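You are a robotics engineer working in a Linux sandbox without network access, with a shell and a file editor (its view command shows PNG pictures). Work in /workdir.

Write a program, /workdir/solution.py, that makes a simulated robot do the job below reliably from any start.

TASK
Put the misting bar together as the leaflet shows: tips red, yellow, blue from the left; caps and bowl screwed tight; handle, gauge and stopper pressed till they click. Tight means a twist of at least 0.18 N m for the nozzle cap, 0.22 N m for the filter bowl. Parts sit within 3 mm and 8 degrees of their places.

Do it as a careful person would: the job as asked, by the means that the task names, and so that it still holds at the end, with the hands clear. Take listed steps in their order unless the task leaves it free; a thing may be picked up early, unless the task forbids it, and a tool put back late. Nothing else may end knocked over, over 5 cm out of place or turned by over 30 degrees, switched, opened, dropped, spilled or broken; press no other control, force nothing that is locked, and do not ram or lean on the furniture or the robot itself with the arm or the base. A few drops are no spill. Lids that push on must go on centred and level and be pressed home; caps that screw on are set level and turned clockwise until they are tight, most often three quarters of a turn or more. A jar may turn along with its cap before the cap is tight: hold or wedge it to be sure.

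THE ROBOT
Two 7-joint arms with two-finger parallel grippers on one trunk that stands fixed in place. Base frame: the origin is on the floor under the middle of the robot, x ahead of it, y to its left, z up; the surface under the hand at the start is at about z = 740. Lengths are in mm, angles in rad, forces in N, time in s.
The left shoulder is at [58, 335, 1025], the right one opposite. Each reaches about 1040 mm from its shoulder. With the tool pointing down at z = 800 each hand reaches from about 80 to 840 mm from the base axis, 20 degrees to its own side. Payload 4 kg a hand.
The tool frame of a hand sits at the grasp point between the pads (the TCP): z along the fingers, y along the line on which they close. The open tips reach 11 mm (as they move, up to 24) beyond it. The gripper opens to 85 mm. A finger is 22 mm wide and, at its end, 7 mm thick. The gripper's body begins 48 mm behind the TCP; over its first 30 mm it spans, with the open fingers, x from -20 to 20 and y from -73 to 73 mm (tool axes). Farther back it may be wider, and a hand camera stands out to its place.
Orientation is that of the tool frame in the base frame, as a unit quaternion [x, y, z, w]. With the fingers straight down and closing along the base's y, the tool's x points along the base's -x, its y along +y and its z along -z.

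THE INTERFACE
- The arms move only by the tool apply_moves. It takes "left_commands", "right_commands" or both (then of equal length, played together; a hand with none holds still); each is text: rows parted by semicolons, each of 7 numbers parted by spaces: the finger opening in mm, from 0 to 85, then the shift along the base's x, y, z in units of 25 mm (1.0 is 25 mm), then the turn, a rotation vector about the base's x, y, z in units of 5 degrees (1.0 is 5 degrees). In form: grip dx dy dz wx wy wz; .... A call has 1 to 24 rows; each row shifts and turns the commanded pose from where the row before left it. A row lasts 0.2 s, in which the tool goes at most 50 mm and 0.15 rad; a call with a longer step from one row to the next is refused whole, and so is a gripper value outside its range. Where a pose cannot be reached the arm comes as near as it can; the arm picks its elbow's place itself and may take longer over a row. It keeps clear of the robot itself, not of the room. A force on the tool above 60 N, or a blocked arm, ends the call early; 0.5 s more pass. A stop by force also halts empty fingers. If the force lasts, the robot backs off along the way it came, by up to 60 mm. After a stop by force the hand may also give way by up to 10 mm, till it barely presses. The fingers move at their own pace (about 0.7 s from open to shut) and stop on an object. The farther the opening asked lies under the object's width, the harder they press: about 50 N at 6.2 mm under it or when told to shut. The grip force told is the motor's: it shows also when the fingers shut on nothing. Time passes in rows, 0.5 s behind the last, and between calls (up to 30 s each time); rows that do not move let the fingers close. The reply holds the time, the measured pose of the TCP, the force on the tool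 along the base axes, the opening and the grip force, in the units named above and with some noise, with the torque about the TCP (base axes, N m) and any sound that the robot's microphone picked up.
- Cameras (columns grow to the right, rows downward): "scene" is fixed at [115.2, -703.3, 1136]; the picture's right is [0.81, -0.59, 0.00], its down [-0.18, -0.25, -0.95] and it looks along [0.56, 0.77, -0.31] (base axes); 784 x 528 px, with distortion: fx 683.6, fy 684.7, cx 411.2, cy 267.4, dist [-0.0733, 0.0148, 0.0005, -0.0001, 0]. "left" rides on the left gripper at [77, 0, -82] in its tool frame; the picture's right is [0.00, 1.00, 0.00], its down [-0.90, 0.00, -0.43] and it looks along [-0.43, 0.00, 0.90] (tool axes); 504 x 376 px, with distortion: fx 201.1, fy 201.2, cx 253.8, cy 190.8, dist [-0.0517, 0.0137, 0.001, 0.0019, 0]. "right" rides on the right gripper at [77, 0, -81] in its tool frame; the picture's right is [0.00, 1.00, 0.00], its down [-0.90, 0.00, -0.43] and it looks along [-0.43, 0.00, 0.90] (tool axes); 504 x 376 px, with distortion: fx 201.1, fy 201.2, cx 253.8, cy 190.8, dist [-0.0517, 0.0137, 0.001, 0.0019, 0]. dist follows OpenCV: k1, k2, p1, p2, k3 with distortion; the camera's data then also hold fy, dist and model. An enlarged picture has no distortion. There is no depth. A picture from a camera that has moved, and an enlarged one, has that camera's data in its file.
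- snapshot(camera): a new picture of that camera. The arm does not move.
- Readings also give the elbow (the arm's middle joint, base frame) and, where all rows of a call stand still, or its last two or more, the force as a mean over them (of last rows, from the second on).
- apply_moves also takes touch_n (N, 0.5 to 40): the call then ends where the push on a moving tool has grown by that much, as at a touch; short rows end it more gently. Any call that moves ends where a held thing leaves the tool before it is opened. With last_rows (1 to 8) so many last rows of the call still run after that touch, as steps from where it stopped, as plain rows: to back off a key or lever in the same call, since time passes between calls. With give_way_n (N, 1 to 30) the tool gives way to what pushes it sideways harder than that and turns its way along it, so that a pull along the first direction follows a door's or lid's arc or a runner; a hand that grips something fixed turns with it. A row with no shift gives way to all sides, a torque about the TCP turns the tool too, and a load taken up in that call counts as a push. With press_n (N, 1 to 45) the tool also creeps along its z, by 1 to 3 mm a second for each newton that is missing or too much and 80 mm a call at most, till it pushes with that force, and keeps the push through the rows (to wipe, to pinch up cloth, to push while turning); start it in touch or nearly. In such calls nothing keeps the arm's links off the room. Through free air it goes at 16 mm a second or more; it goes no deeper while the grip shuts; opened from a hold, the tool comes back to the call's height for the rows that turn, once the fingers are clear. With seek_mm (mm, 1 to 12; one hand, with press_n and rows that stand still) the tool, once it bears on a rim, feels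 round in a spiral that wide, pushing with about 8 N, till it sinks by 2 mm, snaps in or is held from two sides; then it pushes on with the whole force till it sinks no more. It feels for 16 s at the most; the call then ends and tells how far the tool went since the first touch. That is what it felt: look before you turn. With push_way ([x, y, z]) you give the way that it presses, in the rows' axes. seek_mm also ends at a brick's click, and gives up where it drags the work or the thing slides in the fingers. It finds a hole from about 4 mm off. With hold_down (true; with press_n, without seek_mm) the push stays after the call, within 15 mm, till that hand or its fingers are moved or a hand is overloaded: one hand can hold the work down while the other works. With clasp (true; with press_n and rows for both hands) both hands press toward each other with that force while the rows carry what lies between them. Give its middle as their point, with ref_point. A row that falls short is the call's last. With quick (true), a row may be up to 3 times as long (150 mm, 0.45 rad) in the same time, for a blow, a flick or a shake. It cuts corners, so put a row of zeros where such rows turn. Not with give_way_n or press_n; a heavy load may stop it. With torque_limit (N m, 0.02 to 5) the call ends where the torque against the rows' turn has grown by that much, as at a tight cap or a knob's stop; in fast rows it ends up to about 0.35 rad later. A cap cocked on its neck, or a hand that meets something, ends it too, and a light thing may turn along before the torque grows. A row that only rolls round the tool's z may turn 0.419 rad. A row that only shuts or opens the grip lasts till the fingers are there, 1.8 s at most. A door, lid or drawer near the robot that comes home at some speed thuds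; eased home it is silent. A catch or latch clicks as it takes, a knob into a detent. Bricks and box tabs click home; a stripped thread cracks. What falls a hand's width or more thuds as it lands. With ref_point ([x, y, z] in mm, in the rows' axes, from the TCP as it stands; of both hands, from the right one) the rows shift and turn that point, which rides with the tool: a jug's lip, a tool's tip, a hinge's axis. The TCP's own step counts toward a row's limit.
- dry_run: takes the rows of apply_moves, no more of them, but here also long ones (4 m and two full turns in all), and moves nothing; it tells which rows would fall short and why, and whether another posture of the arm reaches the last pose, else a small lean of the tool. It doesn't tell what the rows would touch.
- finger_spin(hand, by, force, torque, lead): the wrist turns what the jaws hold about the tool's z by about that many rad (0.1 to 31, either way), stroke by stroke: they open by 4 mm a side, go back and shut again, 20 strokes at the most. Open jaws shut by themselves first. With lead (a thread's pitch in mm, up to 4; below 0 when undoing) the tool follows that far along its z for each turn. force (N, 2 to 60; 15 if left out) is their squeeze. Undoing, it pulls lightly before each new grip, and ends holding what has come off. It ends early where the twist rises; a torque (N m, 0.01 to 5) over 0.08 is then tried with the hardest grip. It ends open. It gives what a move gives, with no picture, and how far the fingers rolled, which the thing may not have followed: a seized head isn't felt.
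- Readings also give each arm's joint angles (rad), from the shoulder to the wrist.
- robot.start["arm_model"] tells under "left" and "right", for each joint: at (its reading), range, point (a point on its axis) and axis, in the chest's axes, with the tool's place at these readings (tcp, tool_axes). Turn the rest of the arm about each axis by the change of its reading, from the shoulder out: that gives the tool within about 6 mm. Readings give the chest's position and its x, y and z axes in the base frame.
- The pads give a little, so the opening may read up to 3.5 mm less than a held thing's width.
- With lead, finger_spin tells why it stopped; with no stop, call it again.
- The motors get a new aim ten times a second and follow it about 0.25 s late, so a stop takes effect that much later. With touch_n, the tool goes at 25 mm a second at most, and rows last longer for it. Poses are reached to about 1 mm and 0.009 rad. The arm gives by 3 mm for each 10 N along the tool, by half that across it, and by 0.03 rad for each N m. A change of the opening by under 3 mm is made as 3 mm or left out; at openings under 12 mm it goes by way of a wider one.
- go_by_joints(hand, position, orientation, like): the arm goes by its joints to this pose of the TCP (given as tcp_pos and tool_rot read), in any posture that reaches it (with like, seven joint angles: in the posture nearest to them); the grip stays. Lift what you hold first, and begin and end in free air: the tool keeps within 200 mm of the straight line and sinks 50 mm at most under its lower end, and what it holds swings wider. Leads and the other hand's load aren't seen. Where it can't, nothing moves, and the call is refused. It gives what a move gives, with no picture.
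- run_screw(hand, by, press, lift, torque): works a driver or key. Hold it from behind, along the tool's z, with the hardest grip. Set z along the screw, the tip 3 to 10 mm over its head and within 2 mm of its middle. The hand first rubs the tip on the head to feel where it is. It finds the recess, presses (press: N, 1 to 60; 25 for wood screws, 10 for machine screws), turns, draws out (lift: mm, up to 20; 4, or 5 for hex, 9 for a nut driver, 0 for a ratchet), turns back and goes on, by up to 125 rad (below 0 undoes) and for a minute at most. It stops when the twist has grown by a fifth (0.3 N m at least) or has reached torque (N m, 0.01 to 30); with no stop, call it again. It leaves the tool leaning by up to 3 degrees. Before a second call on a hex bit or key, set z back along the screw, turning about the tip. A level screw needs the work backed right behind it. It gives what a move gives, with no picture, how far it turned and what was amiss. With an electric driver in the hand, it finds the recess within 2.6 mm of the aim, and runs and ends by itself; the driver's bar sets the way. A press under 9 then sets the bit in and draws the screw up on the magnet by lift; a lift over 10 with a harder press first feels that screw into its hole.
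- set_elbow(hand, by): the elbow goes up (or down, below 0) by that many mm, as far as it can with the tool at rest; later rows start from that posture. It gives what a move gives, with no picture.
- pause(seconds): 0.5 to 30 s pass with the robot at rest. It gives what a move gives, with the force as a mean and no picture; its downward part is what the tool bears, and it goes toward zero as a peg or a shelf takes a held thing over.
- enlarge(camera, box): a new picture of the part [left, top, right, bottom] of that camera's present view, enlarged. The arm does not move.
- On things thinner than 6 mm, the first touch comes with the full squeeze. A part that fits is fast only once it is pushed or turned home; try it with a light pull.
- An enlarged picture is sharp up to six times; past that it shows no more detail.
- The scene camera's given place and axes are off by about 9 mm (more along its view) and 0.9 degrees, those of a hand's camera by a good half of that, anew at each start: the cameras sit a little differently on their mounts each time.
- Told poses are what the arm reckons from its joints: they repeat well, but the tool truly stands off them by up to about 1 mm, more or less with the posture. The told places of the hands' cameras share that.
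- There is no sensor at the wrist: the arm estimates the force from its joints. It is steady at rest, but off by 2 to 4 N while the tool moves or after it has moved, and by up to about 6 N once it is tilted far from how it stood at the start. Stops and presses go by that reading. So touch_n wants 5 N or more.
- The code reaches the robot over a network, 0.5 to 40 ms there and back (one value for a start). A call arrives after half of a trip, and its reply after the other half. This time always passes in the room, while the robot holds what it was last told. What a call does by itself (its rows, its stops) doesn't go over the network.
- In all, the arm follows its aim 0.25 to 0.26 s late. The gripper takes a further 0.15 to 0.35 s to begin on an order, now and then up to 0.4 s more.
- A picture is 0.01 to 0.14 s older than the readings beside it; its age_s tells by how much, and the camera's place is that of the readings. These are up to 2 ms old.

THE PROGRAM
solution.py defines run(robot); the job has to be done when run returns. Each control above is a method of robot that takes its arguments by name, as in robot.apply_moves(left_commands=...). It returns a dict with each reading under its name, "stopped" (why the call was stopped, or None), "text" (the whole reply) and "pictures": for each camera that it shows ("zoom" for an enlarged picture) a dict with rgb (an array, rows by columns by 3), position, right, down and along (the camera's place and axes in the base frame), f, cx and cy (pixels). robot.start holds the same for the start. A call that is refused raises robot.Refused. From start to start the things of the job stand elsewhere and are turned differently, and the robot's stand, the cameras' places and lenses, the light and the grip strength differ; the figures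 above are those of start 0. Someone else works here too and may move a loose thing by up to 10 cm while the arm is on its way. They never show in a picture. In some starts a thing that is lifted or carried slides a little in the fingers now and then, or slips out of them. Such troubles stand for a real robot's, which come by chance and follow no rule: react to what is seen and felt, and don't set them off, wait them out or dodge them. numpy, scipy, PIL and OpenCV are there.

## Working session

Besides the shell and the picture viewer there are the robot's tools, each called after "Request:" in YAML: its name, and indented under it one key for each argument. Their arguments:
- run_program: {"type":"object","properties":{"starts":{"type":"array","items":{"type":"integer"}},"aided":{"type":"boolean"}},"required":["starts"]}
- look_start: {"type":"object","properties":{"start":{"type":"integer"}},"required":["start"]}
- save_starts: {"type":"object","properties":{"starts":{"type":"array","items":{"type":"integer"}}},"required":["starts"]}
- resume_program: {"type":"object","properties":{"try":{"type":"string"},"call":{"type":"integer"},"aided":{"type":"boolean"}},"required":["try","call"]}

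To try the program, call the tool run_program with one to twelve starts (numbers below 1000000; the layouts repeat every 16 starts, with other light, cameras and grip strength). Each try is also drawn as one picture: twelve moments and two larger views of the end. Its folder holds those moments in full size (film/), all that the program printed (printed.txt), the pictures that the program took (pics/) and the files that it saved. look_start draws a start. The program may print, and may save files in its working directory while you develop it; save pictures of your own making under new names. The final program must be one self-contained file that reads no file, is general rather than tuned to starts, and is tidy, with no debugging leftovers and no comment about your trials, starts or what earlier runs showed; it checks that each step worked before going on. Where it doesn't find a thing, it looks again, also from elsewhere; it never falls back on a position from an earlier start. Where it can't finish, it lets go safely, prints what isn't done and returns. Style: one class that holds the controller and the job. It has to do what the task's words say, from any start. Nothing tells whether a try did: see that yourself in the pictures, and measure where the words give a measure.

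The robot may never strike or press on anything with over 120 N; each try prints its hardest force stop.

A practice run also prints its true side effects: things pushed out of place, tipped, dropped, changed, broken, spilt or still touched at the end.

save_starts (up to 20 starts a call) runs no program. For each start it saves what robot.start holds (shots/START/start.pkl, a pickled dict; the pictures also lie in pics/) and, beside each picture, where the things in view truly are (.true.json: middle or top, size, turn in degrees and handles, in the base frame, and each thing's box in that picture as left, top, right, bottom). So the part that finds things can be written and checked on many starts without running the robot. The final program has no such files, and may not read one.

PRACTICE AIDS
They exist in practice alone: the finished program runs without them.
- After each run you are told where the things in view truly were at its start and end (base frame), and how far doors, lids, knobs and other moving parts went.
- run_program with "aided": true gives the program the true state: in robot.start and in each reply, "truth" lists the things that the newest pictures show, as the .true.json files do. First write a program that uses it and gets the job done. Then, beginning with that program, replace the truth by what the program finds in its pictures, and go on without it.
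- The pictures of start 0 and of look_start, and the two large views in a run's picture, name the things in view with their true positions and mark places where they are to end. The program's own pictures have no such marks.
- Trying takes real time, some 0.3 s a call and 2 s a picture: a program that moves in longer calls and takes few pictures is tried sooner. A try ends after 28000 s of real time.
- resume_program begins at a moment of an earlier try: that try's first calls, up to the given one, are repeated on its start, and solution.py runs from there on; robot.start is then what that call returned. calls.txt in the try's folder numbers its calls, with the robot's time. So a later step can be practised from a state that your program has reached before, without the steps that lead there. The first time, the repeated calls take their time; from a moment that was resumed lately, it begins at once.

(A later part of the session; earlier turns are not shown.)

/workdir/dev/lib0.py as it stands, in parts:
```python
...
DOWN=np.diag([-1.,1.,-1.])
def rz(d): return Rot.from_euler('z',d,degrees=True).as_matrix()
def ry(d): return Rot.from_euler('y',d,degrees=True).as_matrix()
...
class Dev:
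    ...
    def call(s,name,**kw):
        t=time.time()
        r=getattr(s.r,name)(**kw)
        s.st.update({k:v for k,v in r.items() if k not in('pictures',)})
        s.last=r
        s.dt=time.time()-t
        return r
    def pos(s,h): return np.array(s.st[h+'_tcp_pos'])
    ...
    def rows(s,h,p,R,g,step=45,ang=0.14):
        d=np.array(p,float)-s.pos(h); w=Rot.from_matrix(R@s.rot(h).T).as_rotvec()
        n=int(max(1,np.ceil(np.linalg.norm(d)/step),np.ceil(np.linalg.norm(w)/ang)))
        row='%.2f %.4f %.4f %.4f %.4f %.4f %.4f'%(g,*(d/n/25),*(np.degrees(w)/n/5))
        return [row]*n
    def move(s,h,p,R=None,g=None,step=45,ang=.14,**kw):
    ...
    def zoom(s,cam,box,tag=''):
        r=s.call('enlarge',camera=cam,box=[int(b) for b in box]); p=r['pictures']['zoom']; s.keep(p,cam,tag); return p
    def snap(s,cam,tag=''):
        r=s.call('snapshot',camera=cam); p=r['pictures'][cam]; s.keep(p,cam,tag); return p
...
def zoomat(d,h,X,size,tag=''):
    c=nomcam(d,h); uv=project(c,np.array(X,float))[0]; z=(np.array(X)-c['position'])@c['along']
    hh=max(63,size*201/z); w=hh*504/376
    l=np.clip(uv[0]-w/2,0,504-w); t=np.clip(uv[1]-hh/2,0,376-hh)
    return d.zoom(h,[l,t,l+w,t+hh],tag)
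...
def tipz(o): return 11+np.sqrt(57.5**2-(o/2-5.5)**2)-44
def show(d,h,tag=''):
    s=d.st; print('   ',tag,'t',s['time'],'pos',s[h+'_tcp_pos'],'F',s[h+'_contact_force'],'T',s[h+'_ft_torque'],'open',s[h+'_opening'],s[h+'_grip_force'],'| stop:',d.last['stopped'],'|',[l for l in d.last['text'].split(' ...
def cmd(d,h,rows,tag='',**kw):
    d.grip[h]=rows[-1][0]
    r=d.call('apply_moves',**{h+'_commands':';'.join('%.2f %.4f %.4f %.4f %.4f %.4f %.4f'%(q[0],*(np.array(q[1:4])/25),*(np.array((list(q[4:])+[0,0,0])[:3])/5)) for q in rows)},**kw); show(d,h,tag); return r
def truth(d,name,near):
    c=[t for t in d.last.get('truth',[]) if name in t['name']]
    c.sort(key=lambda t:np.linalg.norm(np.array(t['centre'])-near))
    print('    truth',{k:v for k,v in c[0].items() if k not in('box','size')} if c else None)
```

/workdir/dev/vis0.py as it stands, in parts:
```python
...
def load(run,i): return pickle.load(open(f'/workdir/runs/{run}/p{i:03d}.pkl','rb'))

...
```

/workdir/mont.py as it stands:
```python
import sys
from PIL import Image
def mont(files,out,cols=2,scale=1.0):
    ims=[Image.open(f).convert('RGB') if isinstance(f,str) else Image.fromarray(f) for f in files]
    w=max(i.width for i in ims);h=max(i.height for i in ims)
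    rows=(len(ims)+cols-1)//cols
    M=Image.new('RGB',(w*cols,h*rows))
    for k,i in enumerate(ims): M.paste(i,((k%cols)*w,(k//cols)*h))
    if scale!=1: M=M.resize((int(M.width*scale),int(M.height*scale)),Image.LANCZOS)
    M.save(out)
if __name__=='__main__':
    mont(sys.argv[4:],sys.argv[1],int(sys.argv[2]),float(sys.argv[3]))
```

```bash
cd /workdir && grep -il "click\|sound\|thud" runs/007*/printed.txt; grep -i -o ".\{60\}\(click\|sound\|thud\).\{60\}" runs/007*/printed.txt | head; python3 mont.py v/a.png 4 0.8 runs/007_start0/p00{1,8}.png runs/007_start16/p0{00,08,09,12,13,20}.png runs/007_start32/p00{0,1,2,3}.png; head -20 runs/007_start16/calls.txt | cut -c1-200
```

```text
runs/007_start32/printed.txt
1 2.5 s apply_moves
2 3.5 s apply_moves
3 4.6 s apply_moves
4 5.7 s apply_moves
5 5.7 s enlarge
6 6.9 s apply_moves
7 8.3 s apply_moves
8 9.2 s apply_moves
9 9.3 s enlarge
10 13.7 s apply_moves
11 14.6 s apply_moves
12 14.6 s enlarge
13 15.8 s apply_moves
14 16.9 s apply_moves
15 16.9 s enlarge
16 18.5 s apply_moves
17 19.4 s apply_moves
18 20.4 s apply_moves
19 21.7 s apply_moves
20 21.7 s enlarge
```

View /workdir/v/a.png

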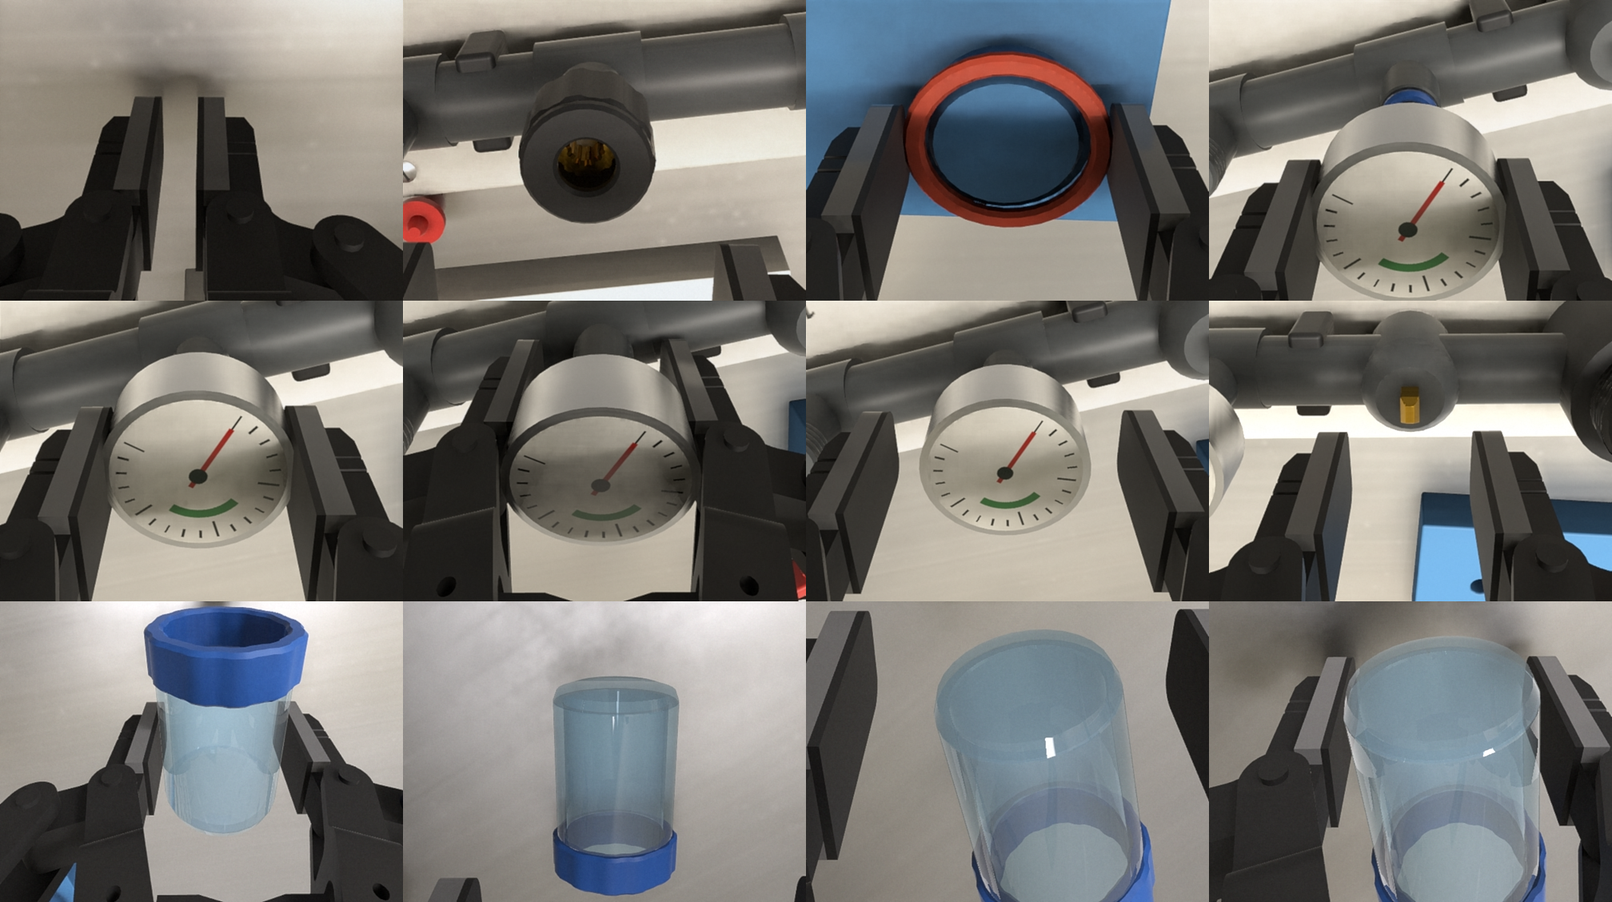

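```bash
cd /workdir && grep -i -n "click\|sound\|thud" runs/007*/printed.txt | cut -c1-500; sed -n '/foot at ring/,/press 20/p' runs/007_start16/printed.txt | cut -c1-700; ls runs/007_start0/film; python3 mont.py v/a.png 2 1 $(ls runs/007_start0/film/*.png | sed -n '2,5p')
```

```text
runs/007_start32/printed.txt:38:    open t 40.2 pos [472.8, 496.9, 859.5] F [-1.5, -1.6, 1.0] T [0.14, -0.11, 0.04] open 61.4 0.1 | stop: None | ["left joints allow a turn about the tool's z of: [0.0, -6.283]", 'heard: thud'] real 2.1
foot at ring top at 853.6714727996284
    down t 43.6 pos [586.7, 138.2, 839.5] F [-0.1, 0.1, 0.3] T [-0.12, -0.29, 0.02] open 40.3 19.5 | stop: stopped in row 8 (left hand): the force on the tool changed by as much as was asked; the commanded pose now lies on the row's line, as far along as the tool got | ["left joints allow a turn about the tool's z of: [0.698, -6.283]", "stopped in row 8 (left hand): the force on the tool changed by as much as was asked; the commanded pose now lies on the row's line, as far along as the tool got"] real 5.8
    rest t 44.5 pos [586.7, 138.2, 839.5] F [-0.3, 0.2, -0.1] T [-0.1, -0.3, 0.03] open 40.3 19.0 | stop: None | ["left joints allow a turn about the tool's z of: [0.698, -6.283]"] real 2.8
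    press 10 t 46.2 pos [587.2, 137.7, 839.0] F [-1.8, 0.9, 9.3] T [-0.04, -0.27, -0.04] open 40.3 19.7 | stop: None | ["left joints allow a turn about the tool's z of: [0.698, -6.283]"] real 4.7
pic 9 left  (376, 504, 3) f 655.1 real 0.8
    truth {'name': 'pressure gauge', 'centre': [587.0, 138.0, 810.0], 'yaw': -88.0, 'tilt': 0, 'foot_top_z': [789.0, 831.0]}
    press 20 t 48.1 pos [588.0, 137.6, 833.7] F [-2.2, 0.5, 15.9] T [0.19, -0.2, -0.2] open 40.3 19.8 | stop: None | ["left joints allow a turn about the tool's z of: [0.698, -6.283]"] real 4.9
00_0s.png
01_6s.png
02_11s.png
03_24s.png
04_29s.png
05_35s.png
06_46s.png
07_52s.png
08_58s.png
09_69s.png
10_75s.png
11_79s.png
```

View /workdir/runs/007_start16/film.png

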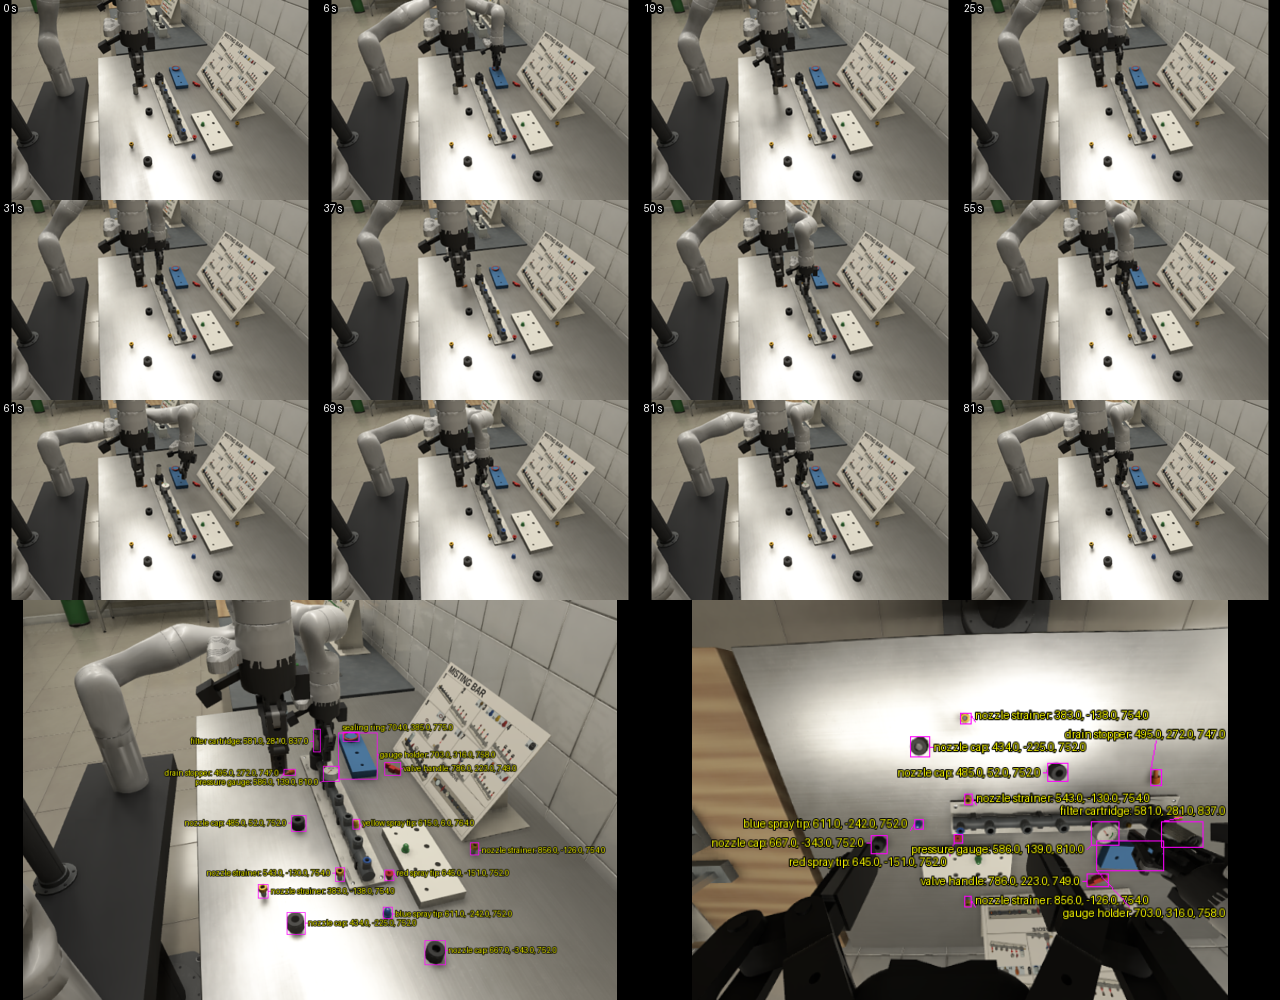

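```bash
cd /workdir && python3 - <<'EOF'
from PIL import Image
from mont import mont
import numpy as np
a=[np.array(Image.open(f'runs/005_start0/p{i:03d}.png').convert('RGB')) for i in (70,71,82)]
for f in ('01_6s','02_11s','03_24s'):
    im=Image.open(f'runs/007_start0/film/{f}.png').convert('RGB'); print(im.size); a.append(np.array(im))
mont(a,'v/a.png',3,.8)
EOF
```

```text
(640, 400)
(640, 400)
(640, 400)
```

View /workdir/v/a.png

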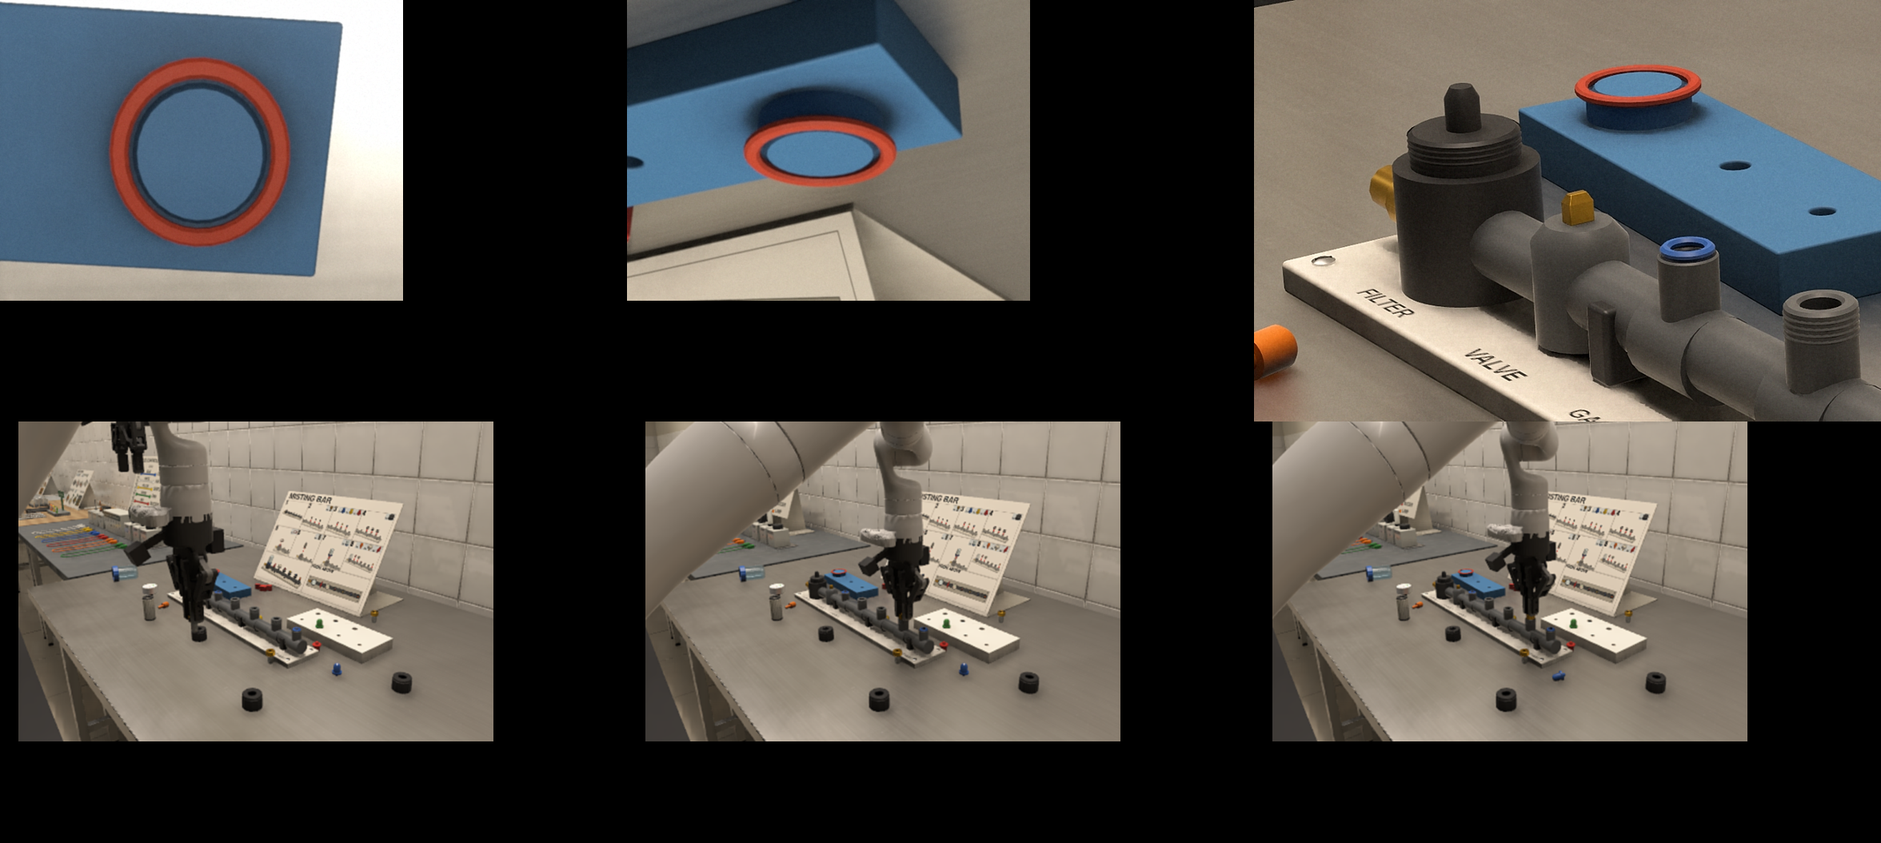

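```bash
cd /workdir && python3 - <<'EOF'
import sys; sys.path.insert(0,'dev')
from vis0 import *
np.set_printoptions(precision=2,suppress=True,linewidth=170)
for i in range(5):
    p=load('007_start32',i); print(i,p['tcp'],p['R'].T.ravel(),p['joints'],p['position'],p['down'],[t for t in p['truth'] if 'bowl' in t['name']])
import pickle
st=pickle.load(open('shots/0/start.pkl','rb')); print(st['arm_model'])
EOF
```

```text
0 [505.4 579.1 830. ] [-0.98  0.17 -0.    0.17  0.98 -0.    0.   -0.   -1.  ] [-1.127, 1.138, -1.304, 1.552, 1.119, 1.335, 3.004] [428.6 593.1 910.5] [ 0.89 -0.16  0.43] [{'name': 'filter bowl', 'centre': [499.0, 580.0, 818.0], 'size': [51.0, 50.0, 76.0], 'yaw': 80.0, 'tilt': 91, 'foot_top_z': [793.0, 844.0]}]
1 [480.1 500.  898.4] [-0.86  0.5  -0.    0.5   0.86 -0.01 -0.   -0.01 -1.  ] [-1.105, 1.185, -1.662, 1.681, 1.173, 1.611, 3.065] [412.9 539.6 978.9] [ 0.78 -0.45  0.43] [{'name': 'filter bowl', 'centre': [494.0, 489.0, 765.0], 'size': [51.0, 50.0, 76.0], 'yaw': -120.0, 'tilt': 92, 'foot_top_z': [738.0, 791.0]}]
2 [441.5 518.2 804. ] [-0.75  0.66  0.01  0.66  0.75  0.08  0.05  0.07 -1.  ] [-1.119, 1.655, -1.927, 1.957, 1.602, 1.948, 3.061] [379.2 564.4 885.2] [ 0.66 -0.63  0.42] [{'name': 'filter bowl', 'centre': [494.0, 489.0, 765.0], 'size': [51.0, 50.0, 76.0], 'yaw': -120.0, 'tilt': 92, 'foot_top_z': [738.0, 791.0]}]
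3 [475.3 501.  770.3] [-0.75  0.66  0.01  0.66  0.75  0.09  0.05  0.07 -1.  ] [-1.077, 1.587, -1.726, 1.894, 1.621, 1.738, 3.058] [413.  547.2 851.3] [ 0.66 -0.63  0.42] [{'name': 'filter bowl', 'centre': [495.0, 488.0, 764.0], 'size': [51.0, 50.0, 76.0], 'yaw': -125.0, 'tilt': 91, 'foot_top_z': [738.0, 791.0]}]
4 [473.4 500.4 900. ] [-0.75  0.66  0.01  0.66  0.75  0.08  0.05  0.07 -1.  ] [-1.002, 1.484, -2.051, 1.78, 1.461, 2.033, 3.058] [411.2 546.6 981.1] [ 0.66 -0.63  0.42] [{'name': 'filter bowl', 'centre': [493.0, 486.0, 894.0], 'size': [51.0, 50.0, 76.0], 'yaw': -127.0, 'tilt': 91, 'foot_top_z': [868.0, 920.0]}]
{'left': {'at': [-0.45745, 0.37018, -1.19695, 1.45526, 0.34366, 1.54671, 2.41798], 'range': [[-3.05433, 3.05433], [-2.19911, 2.19911], [-3.05433, 3.05433], [0.03491, 2.53073], [-3.05433, 3.05433], [-2.04204, 2.04204], [-3.05433, 3.05433]], 'point': [[60.0, 330.0, -128.4], [57.6, 334.8, 0.0], [123.1, 374.1, 196.1], [187.4, 403.2, 394.4], [339.7, 260.7, 391.6], [418.9, 190.5, 389.1], [418.9, 190.3, 221.7]], 'axis': [[0.0, 0.0, -1.0], [-0.4416, 0.8972, 0.0], [0.3246, 0.1597, 0.9323], [0.6174, 0.7109, -0.3368], [0.7492, -0.6619, -0.0237], [0.6621, 0.7494, 0.0001], [0.0004, -0.0002, -1.0]], 'slides': [False, False, False, False, False, False, False], 'tcp': [418.9, 190.3, 79.6], 'tool_axes': [[-1.0, 0.0001, -0.0004], [0.0001, 1.0, -0.0002], [0.0004, -0.0002, -1.0]]}, 'right': {'at': [-0.4571, 0.551, -1.11143, 1.47882, 0.4941, 1.41686, 2.46947], 'range': [[-3.05433, 3.05433], [-2.19911, 2.19911], [-3.05433, 3.05433], [0.03491, 2.53073], [-3.05433, 3.05433], [-2.04204, 2.04204], [-3.05433, 3.05433]], 'point': [[60.0, -330.0, -128.4], [57.6, -334.8, 0.0], [153.6, -389.1, 179.3], [249.4, -433.1, 361.5], [407.7, -300.4, 332.6], [489.6, -235.3, 316.5], [489.5, -235.0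, 149.0]], 'axis': [[0.0, 0.0, 1.0], [0.4413, 0.8974, 0.0], [-0.4698, 0.231, -0.852], [-0.4897, 0.7349, 0.4692], [-0.7746, -0.6137, 0.1528], [-0.621, 0.7839, 0.0007], [0.0001, -0.0009, 1.0]], 'slides': [False, False, False, False, False, False, False], 'tcp': [489.5, -234.9, 7.0], 'tool_axes': [[-1.0, 0.0021, 0.0001], [0.0021, 1.0, 0.0009], [-0.0001, 0.0009, -1.0]]}}
```

```bash
cd /workdir && cat > dev/e5.py <<'EOF'
def unit(v): v=np.array(v,float); return v/np.linalg.norm(v)
def toolR(z,x):
    z=unit(z); x=np.array(x,float); x=unit(x-z*(x@z)); return np.stack([x,np.cross(z,x),z],1)
def both(d,P,R):
    r={h:d.rows(h,[P[0],P[1]*s,P[2]],R,85) for h,s in (('left',1),('right',-1))}; n=max(map(len,r.values()))
    for h in r: r[h]+=['85 0 0 0 0 0 0']*(n-len(r[h]))
    d.call('apply_moves',left_commands=';'.join(r['left']),right_commands=';'.join(r['right'])); print(d.pos('left'),d.pos('right'),d.st['left_joint angles'],d.st['right_joint angles'])
def survey(d):
    for P,R in (((450,400,1080),DOWN),((500,130,1080),DOWN),((700,280,1060),ry(-15)@DOWN)):
        both(d,P,R)
        for h in ('left','right'):
            d.snap(h,'wide')
            for y in (0,105):
                for x in (0,152,304): d.zoom(h,[x,y,x+200,y+149],'tile')
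def still(d,h,tag='rest',n=2,**kw): return cmd(d,h,[(d.grip[h],0,0,0)]*n,tag,**kw)
def where(d,h,name,xy):
    d.snap(h); c=[t for t in d.last['truth'] if name in t['name']]; c.sort(key=lambda t:np.hypot(*(np.array(t['centre'][:2])-xy))); return c[0]
def top_pick(d,h,name,xy,top,depth,w,g,R=DOWN,carry=900,lift=45):
    z=top-depth+tipz(w)
    d.move(h,[*xy,max(z+60,carry)],R,w+14); d.move(h,[*xy,z+30],R); t=where(d,h,name,xy); print(t)
    if np.hypot(*(np.array(t['centre'][:2])-xy))>3: xy=t['centre'][:2]; d.move(h,[*xy,z+30],R)
    d.move(h,[*xy,z],R,step=15); cmd(d,h,[(g,0,0,0)],'close'); zoomat(d,h,[*xy,top-depth/2],70,'closed')
    d.move(h,[*xy,z+20],R,step=lift); show(d,h); d.move(h,[*xy,carry],R); return z
def lower(d,h,mm,step=4,touch=6):
    n=int(mm/step)
    while n>0:
        r=cmd(d,h,[(d.grip[h],0,0,-step)]*min(n,24),'down',touch_n=touch); n-=24
        if r['stopped']: break
def release(d,h,g): cmd(d,h,[(g,0,0,0)],'open'); cmd(d,h,[(g,0,0,20)]*3,'up')
N3=np.array([593.4,-84.7]);FI=np.array([582.4,280.8]);GA=np.array([586.8,138.8]);VA=np.array([584.8,205.9]);DR=np.array([595.2,-145.0])
def screw(d,h,name,near,w,g,strip,lim=.35):
    for i in range(5):
        cmd(d,h,[(g,0,0,0)],'shut')
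        r=cmd(d,h,[(g,0,0,0,0,0,-12)]*24,'roll',press_n=4,torque_limit=lim); zoomat(d,h,near,70); truth(d,name,near)
        if r['stopped']: break
        cmd(d,h,[(w+14,0,0,0)],'open'); cmd(d,h,[(w+14,0,0,0,0,0,18)]*16,'back')
    still(d,h); y=[]
    cmd(d,h,[(w+14,0,0,0)],'open'); cmd(d,h,[(w+14,0,0,0,0,0,10)]*int((i*0+9)),'back'); still(d,h); zoomat(d,h,near,70); truth(d,name,near); cmd(d,h,[(g,0,0,0)],'shut')
    for i in range(6): cmd(d,h,[(g,0,0,0,0,0,-4),(g,0,0,0),(g,0,0,0)],'fine'); zoomat(d,h,near,70); truth(d,name,near)
    for i in range(strip): cmd(d,h,[(0,0,0,0,0,0,-6),(0,0,0,0),(0,0,0,0)],'hard'); zoomat(d,h,near,70); truth(d,name,near)
def capx(d):
    h='right'
    z=top_pick(d,h,'strainer',(383,-138),768,9,17,14); d.move(h,[*N3,900],DOWN); d.move(h,[*N3,z+48+24],DOWN); lower(d,h,40); release(d,h,35)
    z=top_pick(d,h,'blue',(611,-242),764,11,13,9); d.move(h,[*N3,900],DOWN); d.move(h,[*N3,z+70+12],DOWN); lower(d,h,40); release(d,h,35)
    z=top_pick(d,h,'cap',(434,-225),765,16,33,28,rz(10)@DOWN); d.move(h,[*N3,900],rz(10)@DOWN); d.move(h,[*N3,z+64+34],rz(10)@DOWN); lower(d,h,60); zoomat(d,h,[*N3,820],70); truth(d,'cap',[*N3,820])
    screw(d,h,'cap',[*N3,820],33,28,10); release(d,h,50); zoomat(d,h,[*N3,820],70); truth(d,'cap',[*N3,820])
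def push(d,h,name,near,fs=(15,25,35,45)):
    for f in fs:
        r=still(d,h,'press %d'%f,5,press_n=f,push_way=[0,0,-1]); zoomat(d,h,near,70); truth(d,name,near)
def tilt_pick(d,h,P,a,theta,w,g,clear=1.5,cam=1,carry=920):
    a=unit([a[0],a[1],0]); t=np.radians(theta); z=np.array([0,0,-1])*np.cos(t)-a*np.sin(t); R=toolR(z,-a*cam)
    reach=min(14,(P[2]-740-clear-11*np.sin(t))/np.cos(t)); T=np.array(P)+z*(reach-tipz(w)); print('reach',reach)
    d.move(h,[*T[:2],carry],R,w+12); d.move(h,T+[0,0,40],R); zoomat(d,h,P,80); d.move(h,T,R,step=5,touch_n=8); cmd(d,h,[(g,0,0,0)],'close'); zoomat(d,h,P,80)
    d.move(h,[*T[:2],carry],R); return T,R
def ringx(d,g=44):
    h='left'; R=rz(20)@DOWN
    z=top_pick(d,h,'ring',(706,384),778,6,48.8,g,R,lift=4); d.move(h,[*FI,900],R); d.move(h,[*FI,z+55],R); zoomat(d,h,[*FI,820],80); truth(d,'ring',[*FI,820]); print('seat at',z+21.7); lower(d,h,40,2); zoomat(d,h,[*FI,805],80); truth(d,'ring',[*FI,820]); release(d,h,60);zoomat(d,h,[*FI,805],80); truth(d,'ring',[*FI,820])
def bowlx(d):
    h='left'; ringx(d); R=rz(20)@DOWN
    z=top_pick(d,h,'cartr',(441,227),798,16,27.4,23,R,carry=920); d.move(h,[*FI,920],R); d.move(h,[*FI,z+92],R); lower(d,h,40); release(d,h,45)
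    foot=np.array([461,587,765.]); a=rz(-10)[:,0]; P=foot+a*40
    d.move(h,[500,500,930],rz(90)@DOWN,62); d.move(h,[*P[:2],900],rz(170)@DOWN); d.move(h,[*P[:2],764-12+tipz(46)],rz(170)@DOWN,step=25); cmd(d,h,[(41,0,0,0)],'close'); z=d.pos(h)[2]; d.move(h,[*P[:2],800],rz(170)@DOWN)
    d.move(h,[540,530,800],rz(20)@DOWN,ang=.1); zoomat(d,h,d.pos(h),120); truth(d,'bowl',P); d.move(h,[540,530,z+8],rz(20)@DOWN); lower(d,h,16,2); release(d,h,62); d.move(h,[540,530,900],rz(110)@DOWN)
    t=where(d,h,'bowl',[540,530]); print(t); c=np.array(t['centre'],float); c[2]=764; a=rz(t['yaw']-90)[:,0]; print(a)
    P=c+a*22; foot=c-a*38+[0,0,.7]; a=unit(P-foot); d.move(h,[540,530,900],rz(t['yaw']-90)@DOWN)
    T,R=tilt_pick(d,h,P,a,50,46,41,carry=900); zoomat(d,h,d.pos(h),120); truth(d,'bowl',P)
    W=Rot.from_rotvec(unit(np.cross(a,[0,0,1]))*np.arccos(a[2])).as_matrix(); R2=W@R; off=W@(T-foot)
    d.move(h,[540,500,990],R2); R2=rz(-90)@R2; off=rz(-90)@off; d.move(h,np.r_[FI,890]+off,R2); zoomat(d,h,[*FI,870],140); truth(d,'bowl',P); d.move(h,np.r_[FI,830]+off,R2,step=15); print('off',off); lower(d,h,40); zoomat(d,h,[*FI,830],140); truth(d,'bowl',P)
    cmd(d,h,[(62,0,0,0)],'open'); d.move(h,d.pos(h)+[0,0,70],R2); d.move(h,[*FI,940],rz(110)@DOWN); d.move(h,[*FI,940],rz(210)@DOWN); d.move(h,[*FI,940],rz(290)@DOWN); zoomat(d,h,[*FI,840],140); truth(d,'bowl',P)
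    d.move(h,[*FI,878-22+tipz(46)],step=20); screw(d,h,'bowl',[*FI,840],46,41,10); release(d,h,62)
def clickx(d):
    h='left'; R=rz(20)@DOWN
    z=top_pick(d,h,'gauge',(493,350),782,15,42,0,R,carry=950); d.move(h,[*GA,950],rz(7)@DOWN); d.move(h,[*GA,z+72],rz(7)@DOWN); lower(d,h,40); push(d,h,'gauge',[*GA,820],(15,22,28,34)); release(d,h,60); cmd(d,h,[(0,0,0,0)]); lower(d,h,80); push(d,h,'gauge',[*GA,820],(35,45)); cmd(d,h,[(30,0,0,40)]*2)
    foot=np.array([479.5,268,747.4]); a=rz(15)[:,0]; P=foot+a*24; R=rz(15)@DOWN
    z=top_pick(d,h,'stopper',P[:2],755,13,15,10,R,carry=830); d.move(h,[480,350,830],rz(105)@DOWN);  d.move(h,[470,400,830],rz(195)@DOWN); d.move(h,[470,400,z+8],rz(195)@DOWN); lower(d,h,16,2); release(d,h,35)
    t=where(d,h,'stopper',[470,400]); print(t); c=np.array(t['centre'],float); c[2]=747.4; a=rz(t['yaw']+176)[:,0]; P=c+a*7; foot=c-a*16
    T,R=tilt_pick(d,h,P,a,50,14.8,0,carry=870); zoomat(d,h,d.pos(h),60); truth(d,'stopper',P)
    W=Rot.from_rotvec(unit(np.cross(a,[0,0,1]))*np.arccos(a[2])).as_matrix(); R2=W@R; off=W@(T-foot)
    d.move('right',[400,-500,1050]); d.move(h,[480,100,950],R2); R2=rz(-90)@R2; off=rz(-90)@off; d.move(h,[500,0,950],R2); R2=rz(-70)@R2; off=rz(-70)@off
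    d.move(h,np.r_[DR,880]+off,R2); d.move(h,np.r_[DR,812]+off,R2); zoomat(d,h,[*DR,815],60); truth(d,'stopper',P); print('off',off); lower(d,h,40,2); push(d,h,'stopper',[*DR,815],(10,))
    release(d,h,30); d.move(h,[450,200,1000],rz(20)@DOWN); h='right'; d.move(h,[*DR,880],DOWN,0); lower(d,h,80); push(d,h,'stopper',[*DR,815],(15,22,30,38,45)); cmd(d,h,[(30,0,0,40)]*2)
def handlex(d):
    h='left'; R=rz(-147.5+90+180)@DOWN
    d.move(h,[600,220,950],rz(60)@DOWN); z=top_pick(d,h,'handle',(785.3,223.1),755,11,15.6,0,R,carry=830); d.move(h,[700,205,900],R); R=rz(181.8)@DOWN; d.move(h,[*VA,900],R); d.move(h,[*VA,z+72],R); zoomat(d,h,[*VA,810],80); print('foot at stem top at',z+63.5); lower(d,h,40,2); push(d,h,'handle',[*VA,810],(10,16,22,28,34)); release(d,h,30); zoomat(d,h,[*VA,820],80); truth(d,'handle',[*VA,820])
    d.move(h,[*VA,860],rz(91.8)@DOWN,0); lower(d,h,40); push(d,h,'handle',[*VA,810],(35,45)); cmd(d,h,[(30,0,0,40)]*2)
def run(robot):
    print('begin',time.ctime()); s=int(os.getcwd().split('start')[-1])
    {16:capx,32:capx,48:bowlx,64:bowlx,80:clickx,96:clickx,128:handlex,144:lambda d:(ringx(d,0),handlex(d))}.get(s,survey)(Dev(robot)); print('end',time.ctime())
EOF
cat dev/lib0.py dev/e5.py > solution.py
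```

```text
(no output)
```

Request:
run_program:
  starts: [16,32,48,64,80,96,128,144,113,114,115,116]
  aided: true

```text
start 16: the program ran to its end; ended at 133 s after 97 calls; force stops 0; side effects: none; picture: runs/008_start16/film.png
truly, at the start (base frame, mm): nozzle strainer middle [543.0, -130.0, 754.0], turned -3.0 degrees; nozzle strainer middle [856.0, -126.0, 754.0], turned 141.0 degrees; nozzle strainer middle [383.0, -138.0, 754.0], turned -40.0 degrees; red spray tip middle [645.0, -151.0, 752.0], turned -160.0 degrees; yellow spray tip middle [615.0, 6.0, 764.0], turned -42.0 degrees; blue spray tip middle [611.0, -242.0, 752.0], turned -110.0 degrees; sealing ring middle [706.0, 384.0, 776.0], turned -93.0 degrees; filter cartridge middle [441.0, 227.0, 769.0], turned 106.0 degrees; nozzle cap middle [434.0, -225.0, 752.0], turned 179.0 degrees; nozzle cap middle [667.0, -343.0, 752.0], turned -79.0 degrees; nozzle cap middle [485.0, 52.0, 752.0], turned -56.0 degrees; filter bowl middle [499.0, 581.0, 764.0], turned 80.0 degrees; valve handle middle [786.0, 223.0, 749.0], turned -148.0 degrees; pressure gauge middle [493.0, 350.0, 761.0], turned -75.0 degrees; drain stopper middle [495.0, 272.0, 747.0], turned -161.0 degrees; green spray tip middle [699.0, -103.0, 770.0], turned -88.0 degrees
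truly, at the end (base frame, mm): nozzle strainer middle [543.0, -130.0, 754.0], turned -3.0 degrees; nozzle strainer middle [856.0, -126.0, 754.0], turned 141.0 degrees; nozzle strainer middle [594.0, -84.0, 802.0], turned -38.0 degrees; red spray tip middle [645.0, -151.0, 752.0], turned -160.0 degrees; yellow spray tip middle [615.0, 6.0, 764.0], turned -42.0 degrees; blue spray tip middle [594.0, -84.0, 822.0], turned -106.0 degrees; filter cartridge middle [441.0, 227.0, 769.0], turned 106.0 degrees; nozzle cap middle [594.0, -84.0, 810.0], turned 160.0 degrees; nozzle cap middle [667.0, -343.0, 752.0], turned -79.0 degrees; nozzle cap middle [485.0, 52.0, 752.0], turned -56.0 degrees; filter bowl middle [499.0, 581.0, 764.0], turned 80.0 degrees; valve handle middle [786.0, 223.0, 749.0], turned -148.0 degrees; pressure gauge middle [493.0, 350.0, 761.0], turned -75.0 degrees; drain stopper middle [495.0, 272.0, 747.0], turned -161.0 degrees; green spray tip middle [699.0, -103.0, 770.0], turned -88.0 degrees; nozzle holder middle [725.0, -130.0, 752.0], turned -88.0 degrees
.3 real 0.7
    truth {'name': 'nozzle cap', 'centre': [594.0, -84.0, 810.0], 'yaw': 170.0, 'tilt': 0, 'foot_top_z': [798.0, 823.0]}
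    hard t 125.1 pos [594.2, -84.6, 826.9] F [-4.2, 1.9, 1.3] T [0.25, -0.49, 0.39] open 32.0 38.4 | stop: None | ["right joints allow a turn about the tool's z of: [2.967, -4.363]"] real 5.2
pic 23 right  (376, 504, 3) f 596.3 real 0.8
    truth {'name': 'nozzle cap', 'centre': [594.0, -84.0, 810.0], 'yaw': 168.0, 'tilt': 0, 'foot_top_z': [798.0, 823.0]}
    hard t 126.4 pos [594.5, -84.7, 826.8] F [-1.9, 1.7, 2.9] T [0.06, 0.03, 0.34] open 32.3 39.6 | stop: None | ["right joints allow a turn about the tool's z of: [2.793, -4.538]"] real 5.4
pic 24 right  (376, 504, 3) f 596.3 real 0.8
    truth {'name': 'nozzle cap', 'centre': [594.0, -84.0, 810.0], 'yaw': 164.0, 'tilt': 0, 'foot_top_z': [798.0, 823.0]}
    hard t 127.6 pos [595.2, -85.2, 826.8] F [-1.6, -1.1, 2.2] T [0.54, -0.33, 0.51] open 32.8 41.1 | stop: None | ["right joints allow a turn about the tool's z of: [2.793, -4.538]"] real 4.9
pic 25 right  (376, 504, 3) f 596.3 real 0.8
    truth {'name': 'nozzle cap', 'centre': [594.0, -84.0, 810.0], 'yaw': 162.0, 'tilt': 0, 'foot_top_z': [798.0, 823.0]}
    hard t 128.9 pos [595.2, -85.4, 826.7] F [-1.4, -0.9, 1.2] T [-0.07, 0.05, 0.4] open 33.3 43.3 | stop: None | ["right joints allow a turn about the tool's z of: [2.618, -4.712]"] real 5.4
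pic 26 right  (376, 504, 3) f 596.3 real 0.9
    truth {'name': 'nozzle cap', 'centre': [594.0, -84.0, 810.0], 'yaw': 161.0, 'tilt': 0, 'foot_top_z': [798.0, 823.0]}
    hard t 130.2 pos [594.7, -85.3, 826.6] F [-1.1, -2.2, 0.2] T [0.43, -0.37, 0.4] open 33.6 43.6 | stop: None | ["right joints allow a turn about the tool's z of: [2.443, -4.712]"] real 4.7
pic 27 right  (376, 504, 3) f 596.3 real 1.4
    truth {'name': 'nozzle cap', 'centre': [594.0, -84.0, 810.0], 'yaw': 160.0, 'tilt': 0, 'foot_top_z': [798.0, 823.0]}
    open t 131.4 pos [594.7, -85.2, 826.7] F [-0.7, -1.5, 0.2] T [0.24, -0.08, 0.1] open 50.4 0.1 | stop: None | ["right joints allow a turn about the tool's z of: [2.443, -4.712]"] real 3.1
    up t 132.5 pos [595.0, -85.5, 887.2] F [-1.0, -1.1, 0.8] T [0.28, -0.21, -0.05] open 50.4 0.1 | stop: None | ["right joints allow a turn about the tool's z of: [2.443, -4.712]"] real 2.2
pic 28 right  (376, 504, 3) f 895.3 real 1.3
    truth {'name': 'nozzle cap', 'centre': [594.0, -84.0, 810.0], 'yaw': 160.0, 'tilt': 0, 'foot_top_z': [798.0, 823.0]}
end Sun Jan  3 12:32:53 2027

start 32: the program ran to its end; ended at 125 s after 97 calls; force stops 0; side effects: none; picture: runs/008_start32/film.png
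truly, at the start (base frame, mm): nozzle strainer middle [543.0, -130.0, 754.0], turned -3.0 degrees; nozzle strainer middle [856.0, -126.0, 754.0], turned 141.0 degrees; nozzle strainer middle [383.0, -138.0, 754.0], turned -40.0 degrees; red spray tip middle [645.0, -151.0, 752.0], turned -160.0 degrees; yellow spray tip middle [615.0, 6.0, 764.0], turned -42.0 degrees; blue spray tip middle [611.0, -242.0, 752.0], turned -110.0 degrees; sealing ring middle [706.0, 384.0, 776.0], turned -93.0 degrees; filter cartridge middle [441.0, 227.0, 769.0], turned 106.0 degrees; nozzle cap middle [434.0, -225.0, 752.0], turned 179.0 degrees; nozzle cap middle [667.0, -343.0, 752.0], turned -79.0 degrees; nozzle cap middle [485.0, 52.0, 752.0], turned -56.0 degrees; filter bowl middle [499.0, 581.0, 764.0], turned 80.0 degrees; valve handle middle [786.0, 223.0, 749.0], turned -148.0 degrees; pressure gauge middle [493.0, 350.0, 761.0], turned -75.0 degrees; drain stopper middle [495.0, 272.0, 747.0], turned -161.0 degrees; green spray tip middle [699.0, -103.0, 770.0], turned -88.0 degrees
truly, at the end (base frame, mm): nozzle strainer middle [543.0, -130.0, 754.0], turned -3.0 degrees; nozzle strainer middle [856.0, -126.0, 754.0], turned 141.0 degrees; nozzle strainer middle [594.0, -84.0, 802.0], turned -40.0 degrees; red spray tip middle [645.0, -151.0, 752.0], turned -160.0 degrees; yellow spray tip middle [615.0, 6.0, 764.0], turned -42.0 degrees; blue spray tip middle [594.0, -85.0, 822.0], turned -121.0 degrees; sealing ring middle [706.0, 384.0, 776.0], turned -93.0 degrees; filter cartridge middle [441.0, 227.0, 769.0], turned 106.0 degrees; nozzle cap middle [594.0, -84.0, 810.0], turned 164.0 degrees; nozzle cap middle [667.0, -343.0, 752.0], turned -79.0 degrees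; nozzle cap middle [485.0, 52.0, 752.0], turned -56.0 degrees; filter bowl middle [499.0, 581.0, 764.0], turned 80.0 degrees; valve handle middle [786.0, 223.0, 749.0], turned -148.0 degrees; pressure gauge middle [493.0, 350.0, 761.0], turned -75.0 degrees; drain stopper middle [495.0, 272.0, 747.0], turned -161.0 degrees; green spray tip middle [699.0, -103.0, 770.0], turned -88.0 degrees
al 0.8
    truth {'name': 'nozzle cap', 'centre': [594.0, -84.0, 810.0], 'yaw': 172.0, 'tilt': 0, 'foot_top_z': [798.0, 823.0]}
    hard t 117.4 pos [593.7, -84.1, 824.7] F [1.3, 0.6, 0.4] T [-0.23, -0.17, 0.1] open 32.6 36.2 | stop: None | ["right joints allow a turn about the tool's z of: [3.142, -4.189]"] real 4.6
pic 23 right  (376, 504, 3) f 585.2 real 0.7
    truth {'name': 'nozzle cap', 'centre': [594.0, -84.0, 810.0], 'yaw': 172.0, 'tilt': 0, 'foot_top_z': [798.0, 823.0]}
    hard t 118.7 pos [592.7, -83.8, 824.6] F [0.3, 1.7, -1.7] T [-0.39, 0.05, 0.35] open 31.8 34.4 | stop: None | ["right joints allow a turn about the tool's z of: [2.967, -4.363]"] real 5.3
pic 24 right  (376, 504, 3) f 581.7 real 1.2
    truth {'name': 'nozzle cap', 'centre': [594.0, -84.0, 810.0], 'yaw': 171.0, 'tilt': 0, 'foot_top_z': [798.0, 823.0]}
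    hard t 119.9 pos [593.2, -83.8, 824.6] F [-1.9, -0.6, 0.2] T [0.28, -0.59, 0.55] open 32.6 34.8 | stop: None | ["right joints allow a turn about the tool's z of: [2.967, -4.363]"] real 5.2
pic 25 right  (376, 504, 3) f 581.7 real 0.7
    truth {'name': 'nozzle cap', 'centre': [594.0, -84.0, 810.0], 'yaw': 167.0, 'tilt': 0, 'foot_top_z': [798.0, 823.0]}
    hard t 121.2 pos [593.0, -83.7, 824.5] F [-0.9, 0.2, -1.5] T [0.13, -0.34, 0.5] open 32.9 36.4 | stop: None | ["right joints allow a turn about the tool's z of: [2.793, -4.538]"] real 4.9
pic 26 right  (376, 504, 3) f 581.7 real 0.6
    truth {'name': 'nozzle cap', 'centre': [594.0, -84.0, 810.0], 'yaw': 165.0, 'tilt': 0, 'foot_top_z': [798.0, 823.0]}
    hard t 122.4 pos [593.0, -83.6, 824.5] F [0.1, 1.1, -0.4] T [-0.05, -0.31, 0.42] open 33.3 36.9 | stop: None | ["right joints allow a turn about the tool's z of: [2.618, -4.712]"] real 5.3
pic 27 right  (376, 504, 3) f 581.7 real 0.8
    truth {'name': 'nozzle cap', 'centre': [594.0, -84.0, 810.0], 'yaw': 164.0, 'tilt': 0, 'foot_top_z': [798.0, 823.0]}
    open t 123.8 pos [593.0, -83.6, 824.4] F [-0.7, 1.5, -0.1] T [-0.33, -0.17, -0.02] open 50.0 0.0 | stop: None | ["right joints allow a turn about the tool's z of: [2.618, -4.712]"] real 4.3
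    up t 125.0 pos [593.0, -83.6, 884.3] F [-1.0, 1.2, -1.5] T [-0.29, -0.31, -0.08] open 50.0 0.2 | stop: None | ["right joints allow a turn about the tool's z of: [2.618, -4.538]"] real 2.3
pic 28 right  (376, 504, 3) f 875.1 real 1.2
    truth {'name': 'nozzle cap', 'centre': [594.0, -84.0, 810.0], 'yaw': 164.0, 'tilt': 0, 'foot_top_z': [798.0, 823.0]}
end Sun Jan  3 12:31:22 2027

start 48: the program ran to its end; ended at 173 s after 123 calls; force stops 0; side effects: none; picture: runs/008_start48/film.png
truly, at the start (base frame, mm): nozzle strainer middle [543.0, -130.0, 754.0], turned -3.0 degrees; nozzle strainer middle [856.0, -126.0, 754.0], turned 141.0 degrees; nozzle strainer middle [383.0, -138.0, 754.0], turned -40.0 degrees; red spray tip middle [645.0, -151.0, 752.0], turned -160.0 degrees; yellow spray tip middle [615.0, 6.0, 764.0], turned -42.0 degrees; blue spray tip middle [611.0, -242.0, 752.0], turned -110.0 degrees; sealing ring middle [706.0, 384.0, 776.0], turned -93.0 degrees; filter cartridge middle [441.0, 227.0, 769.0], turned 106.0 degrees; nozzle cap middle [434.0, -225.0, 752.0], turned 179.0 degrees; nozzle cap middle [667.0, -343.0, 752.0], turned -79.0 degrees; nozzle cap middle [485.0, 52.0, 752.0], turned -56.0 degrees; filter bowl middle [499.0, 581.0, 764.0], turned 80.0 degrees; valve handle middle [786.0, 223.0, 749.0], turned -148.0 degrees; pressure gauge middle [493.0, 350.0, 761.0], turned -75.0 degrees; drain stopper middle [495.0, 272.0, 747.0], turned -161.0 degrees; gauge holder middle [703.0, 316.0, 758.0], turned -93.0 degrees
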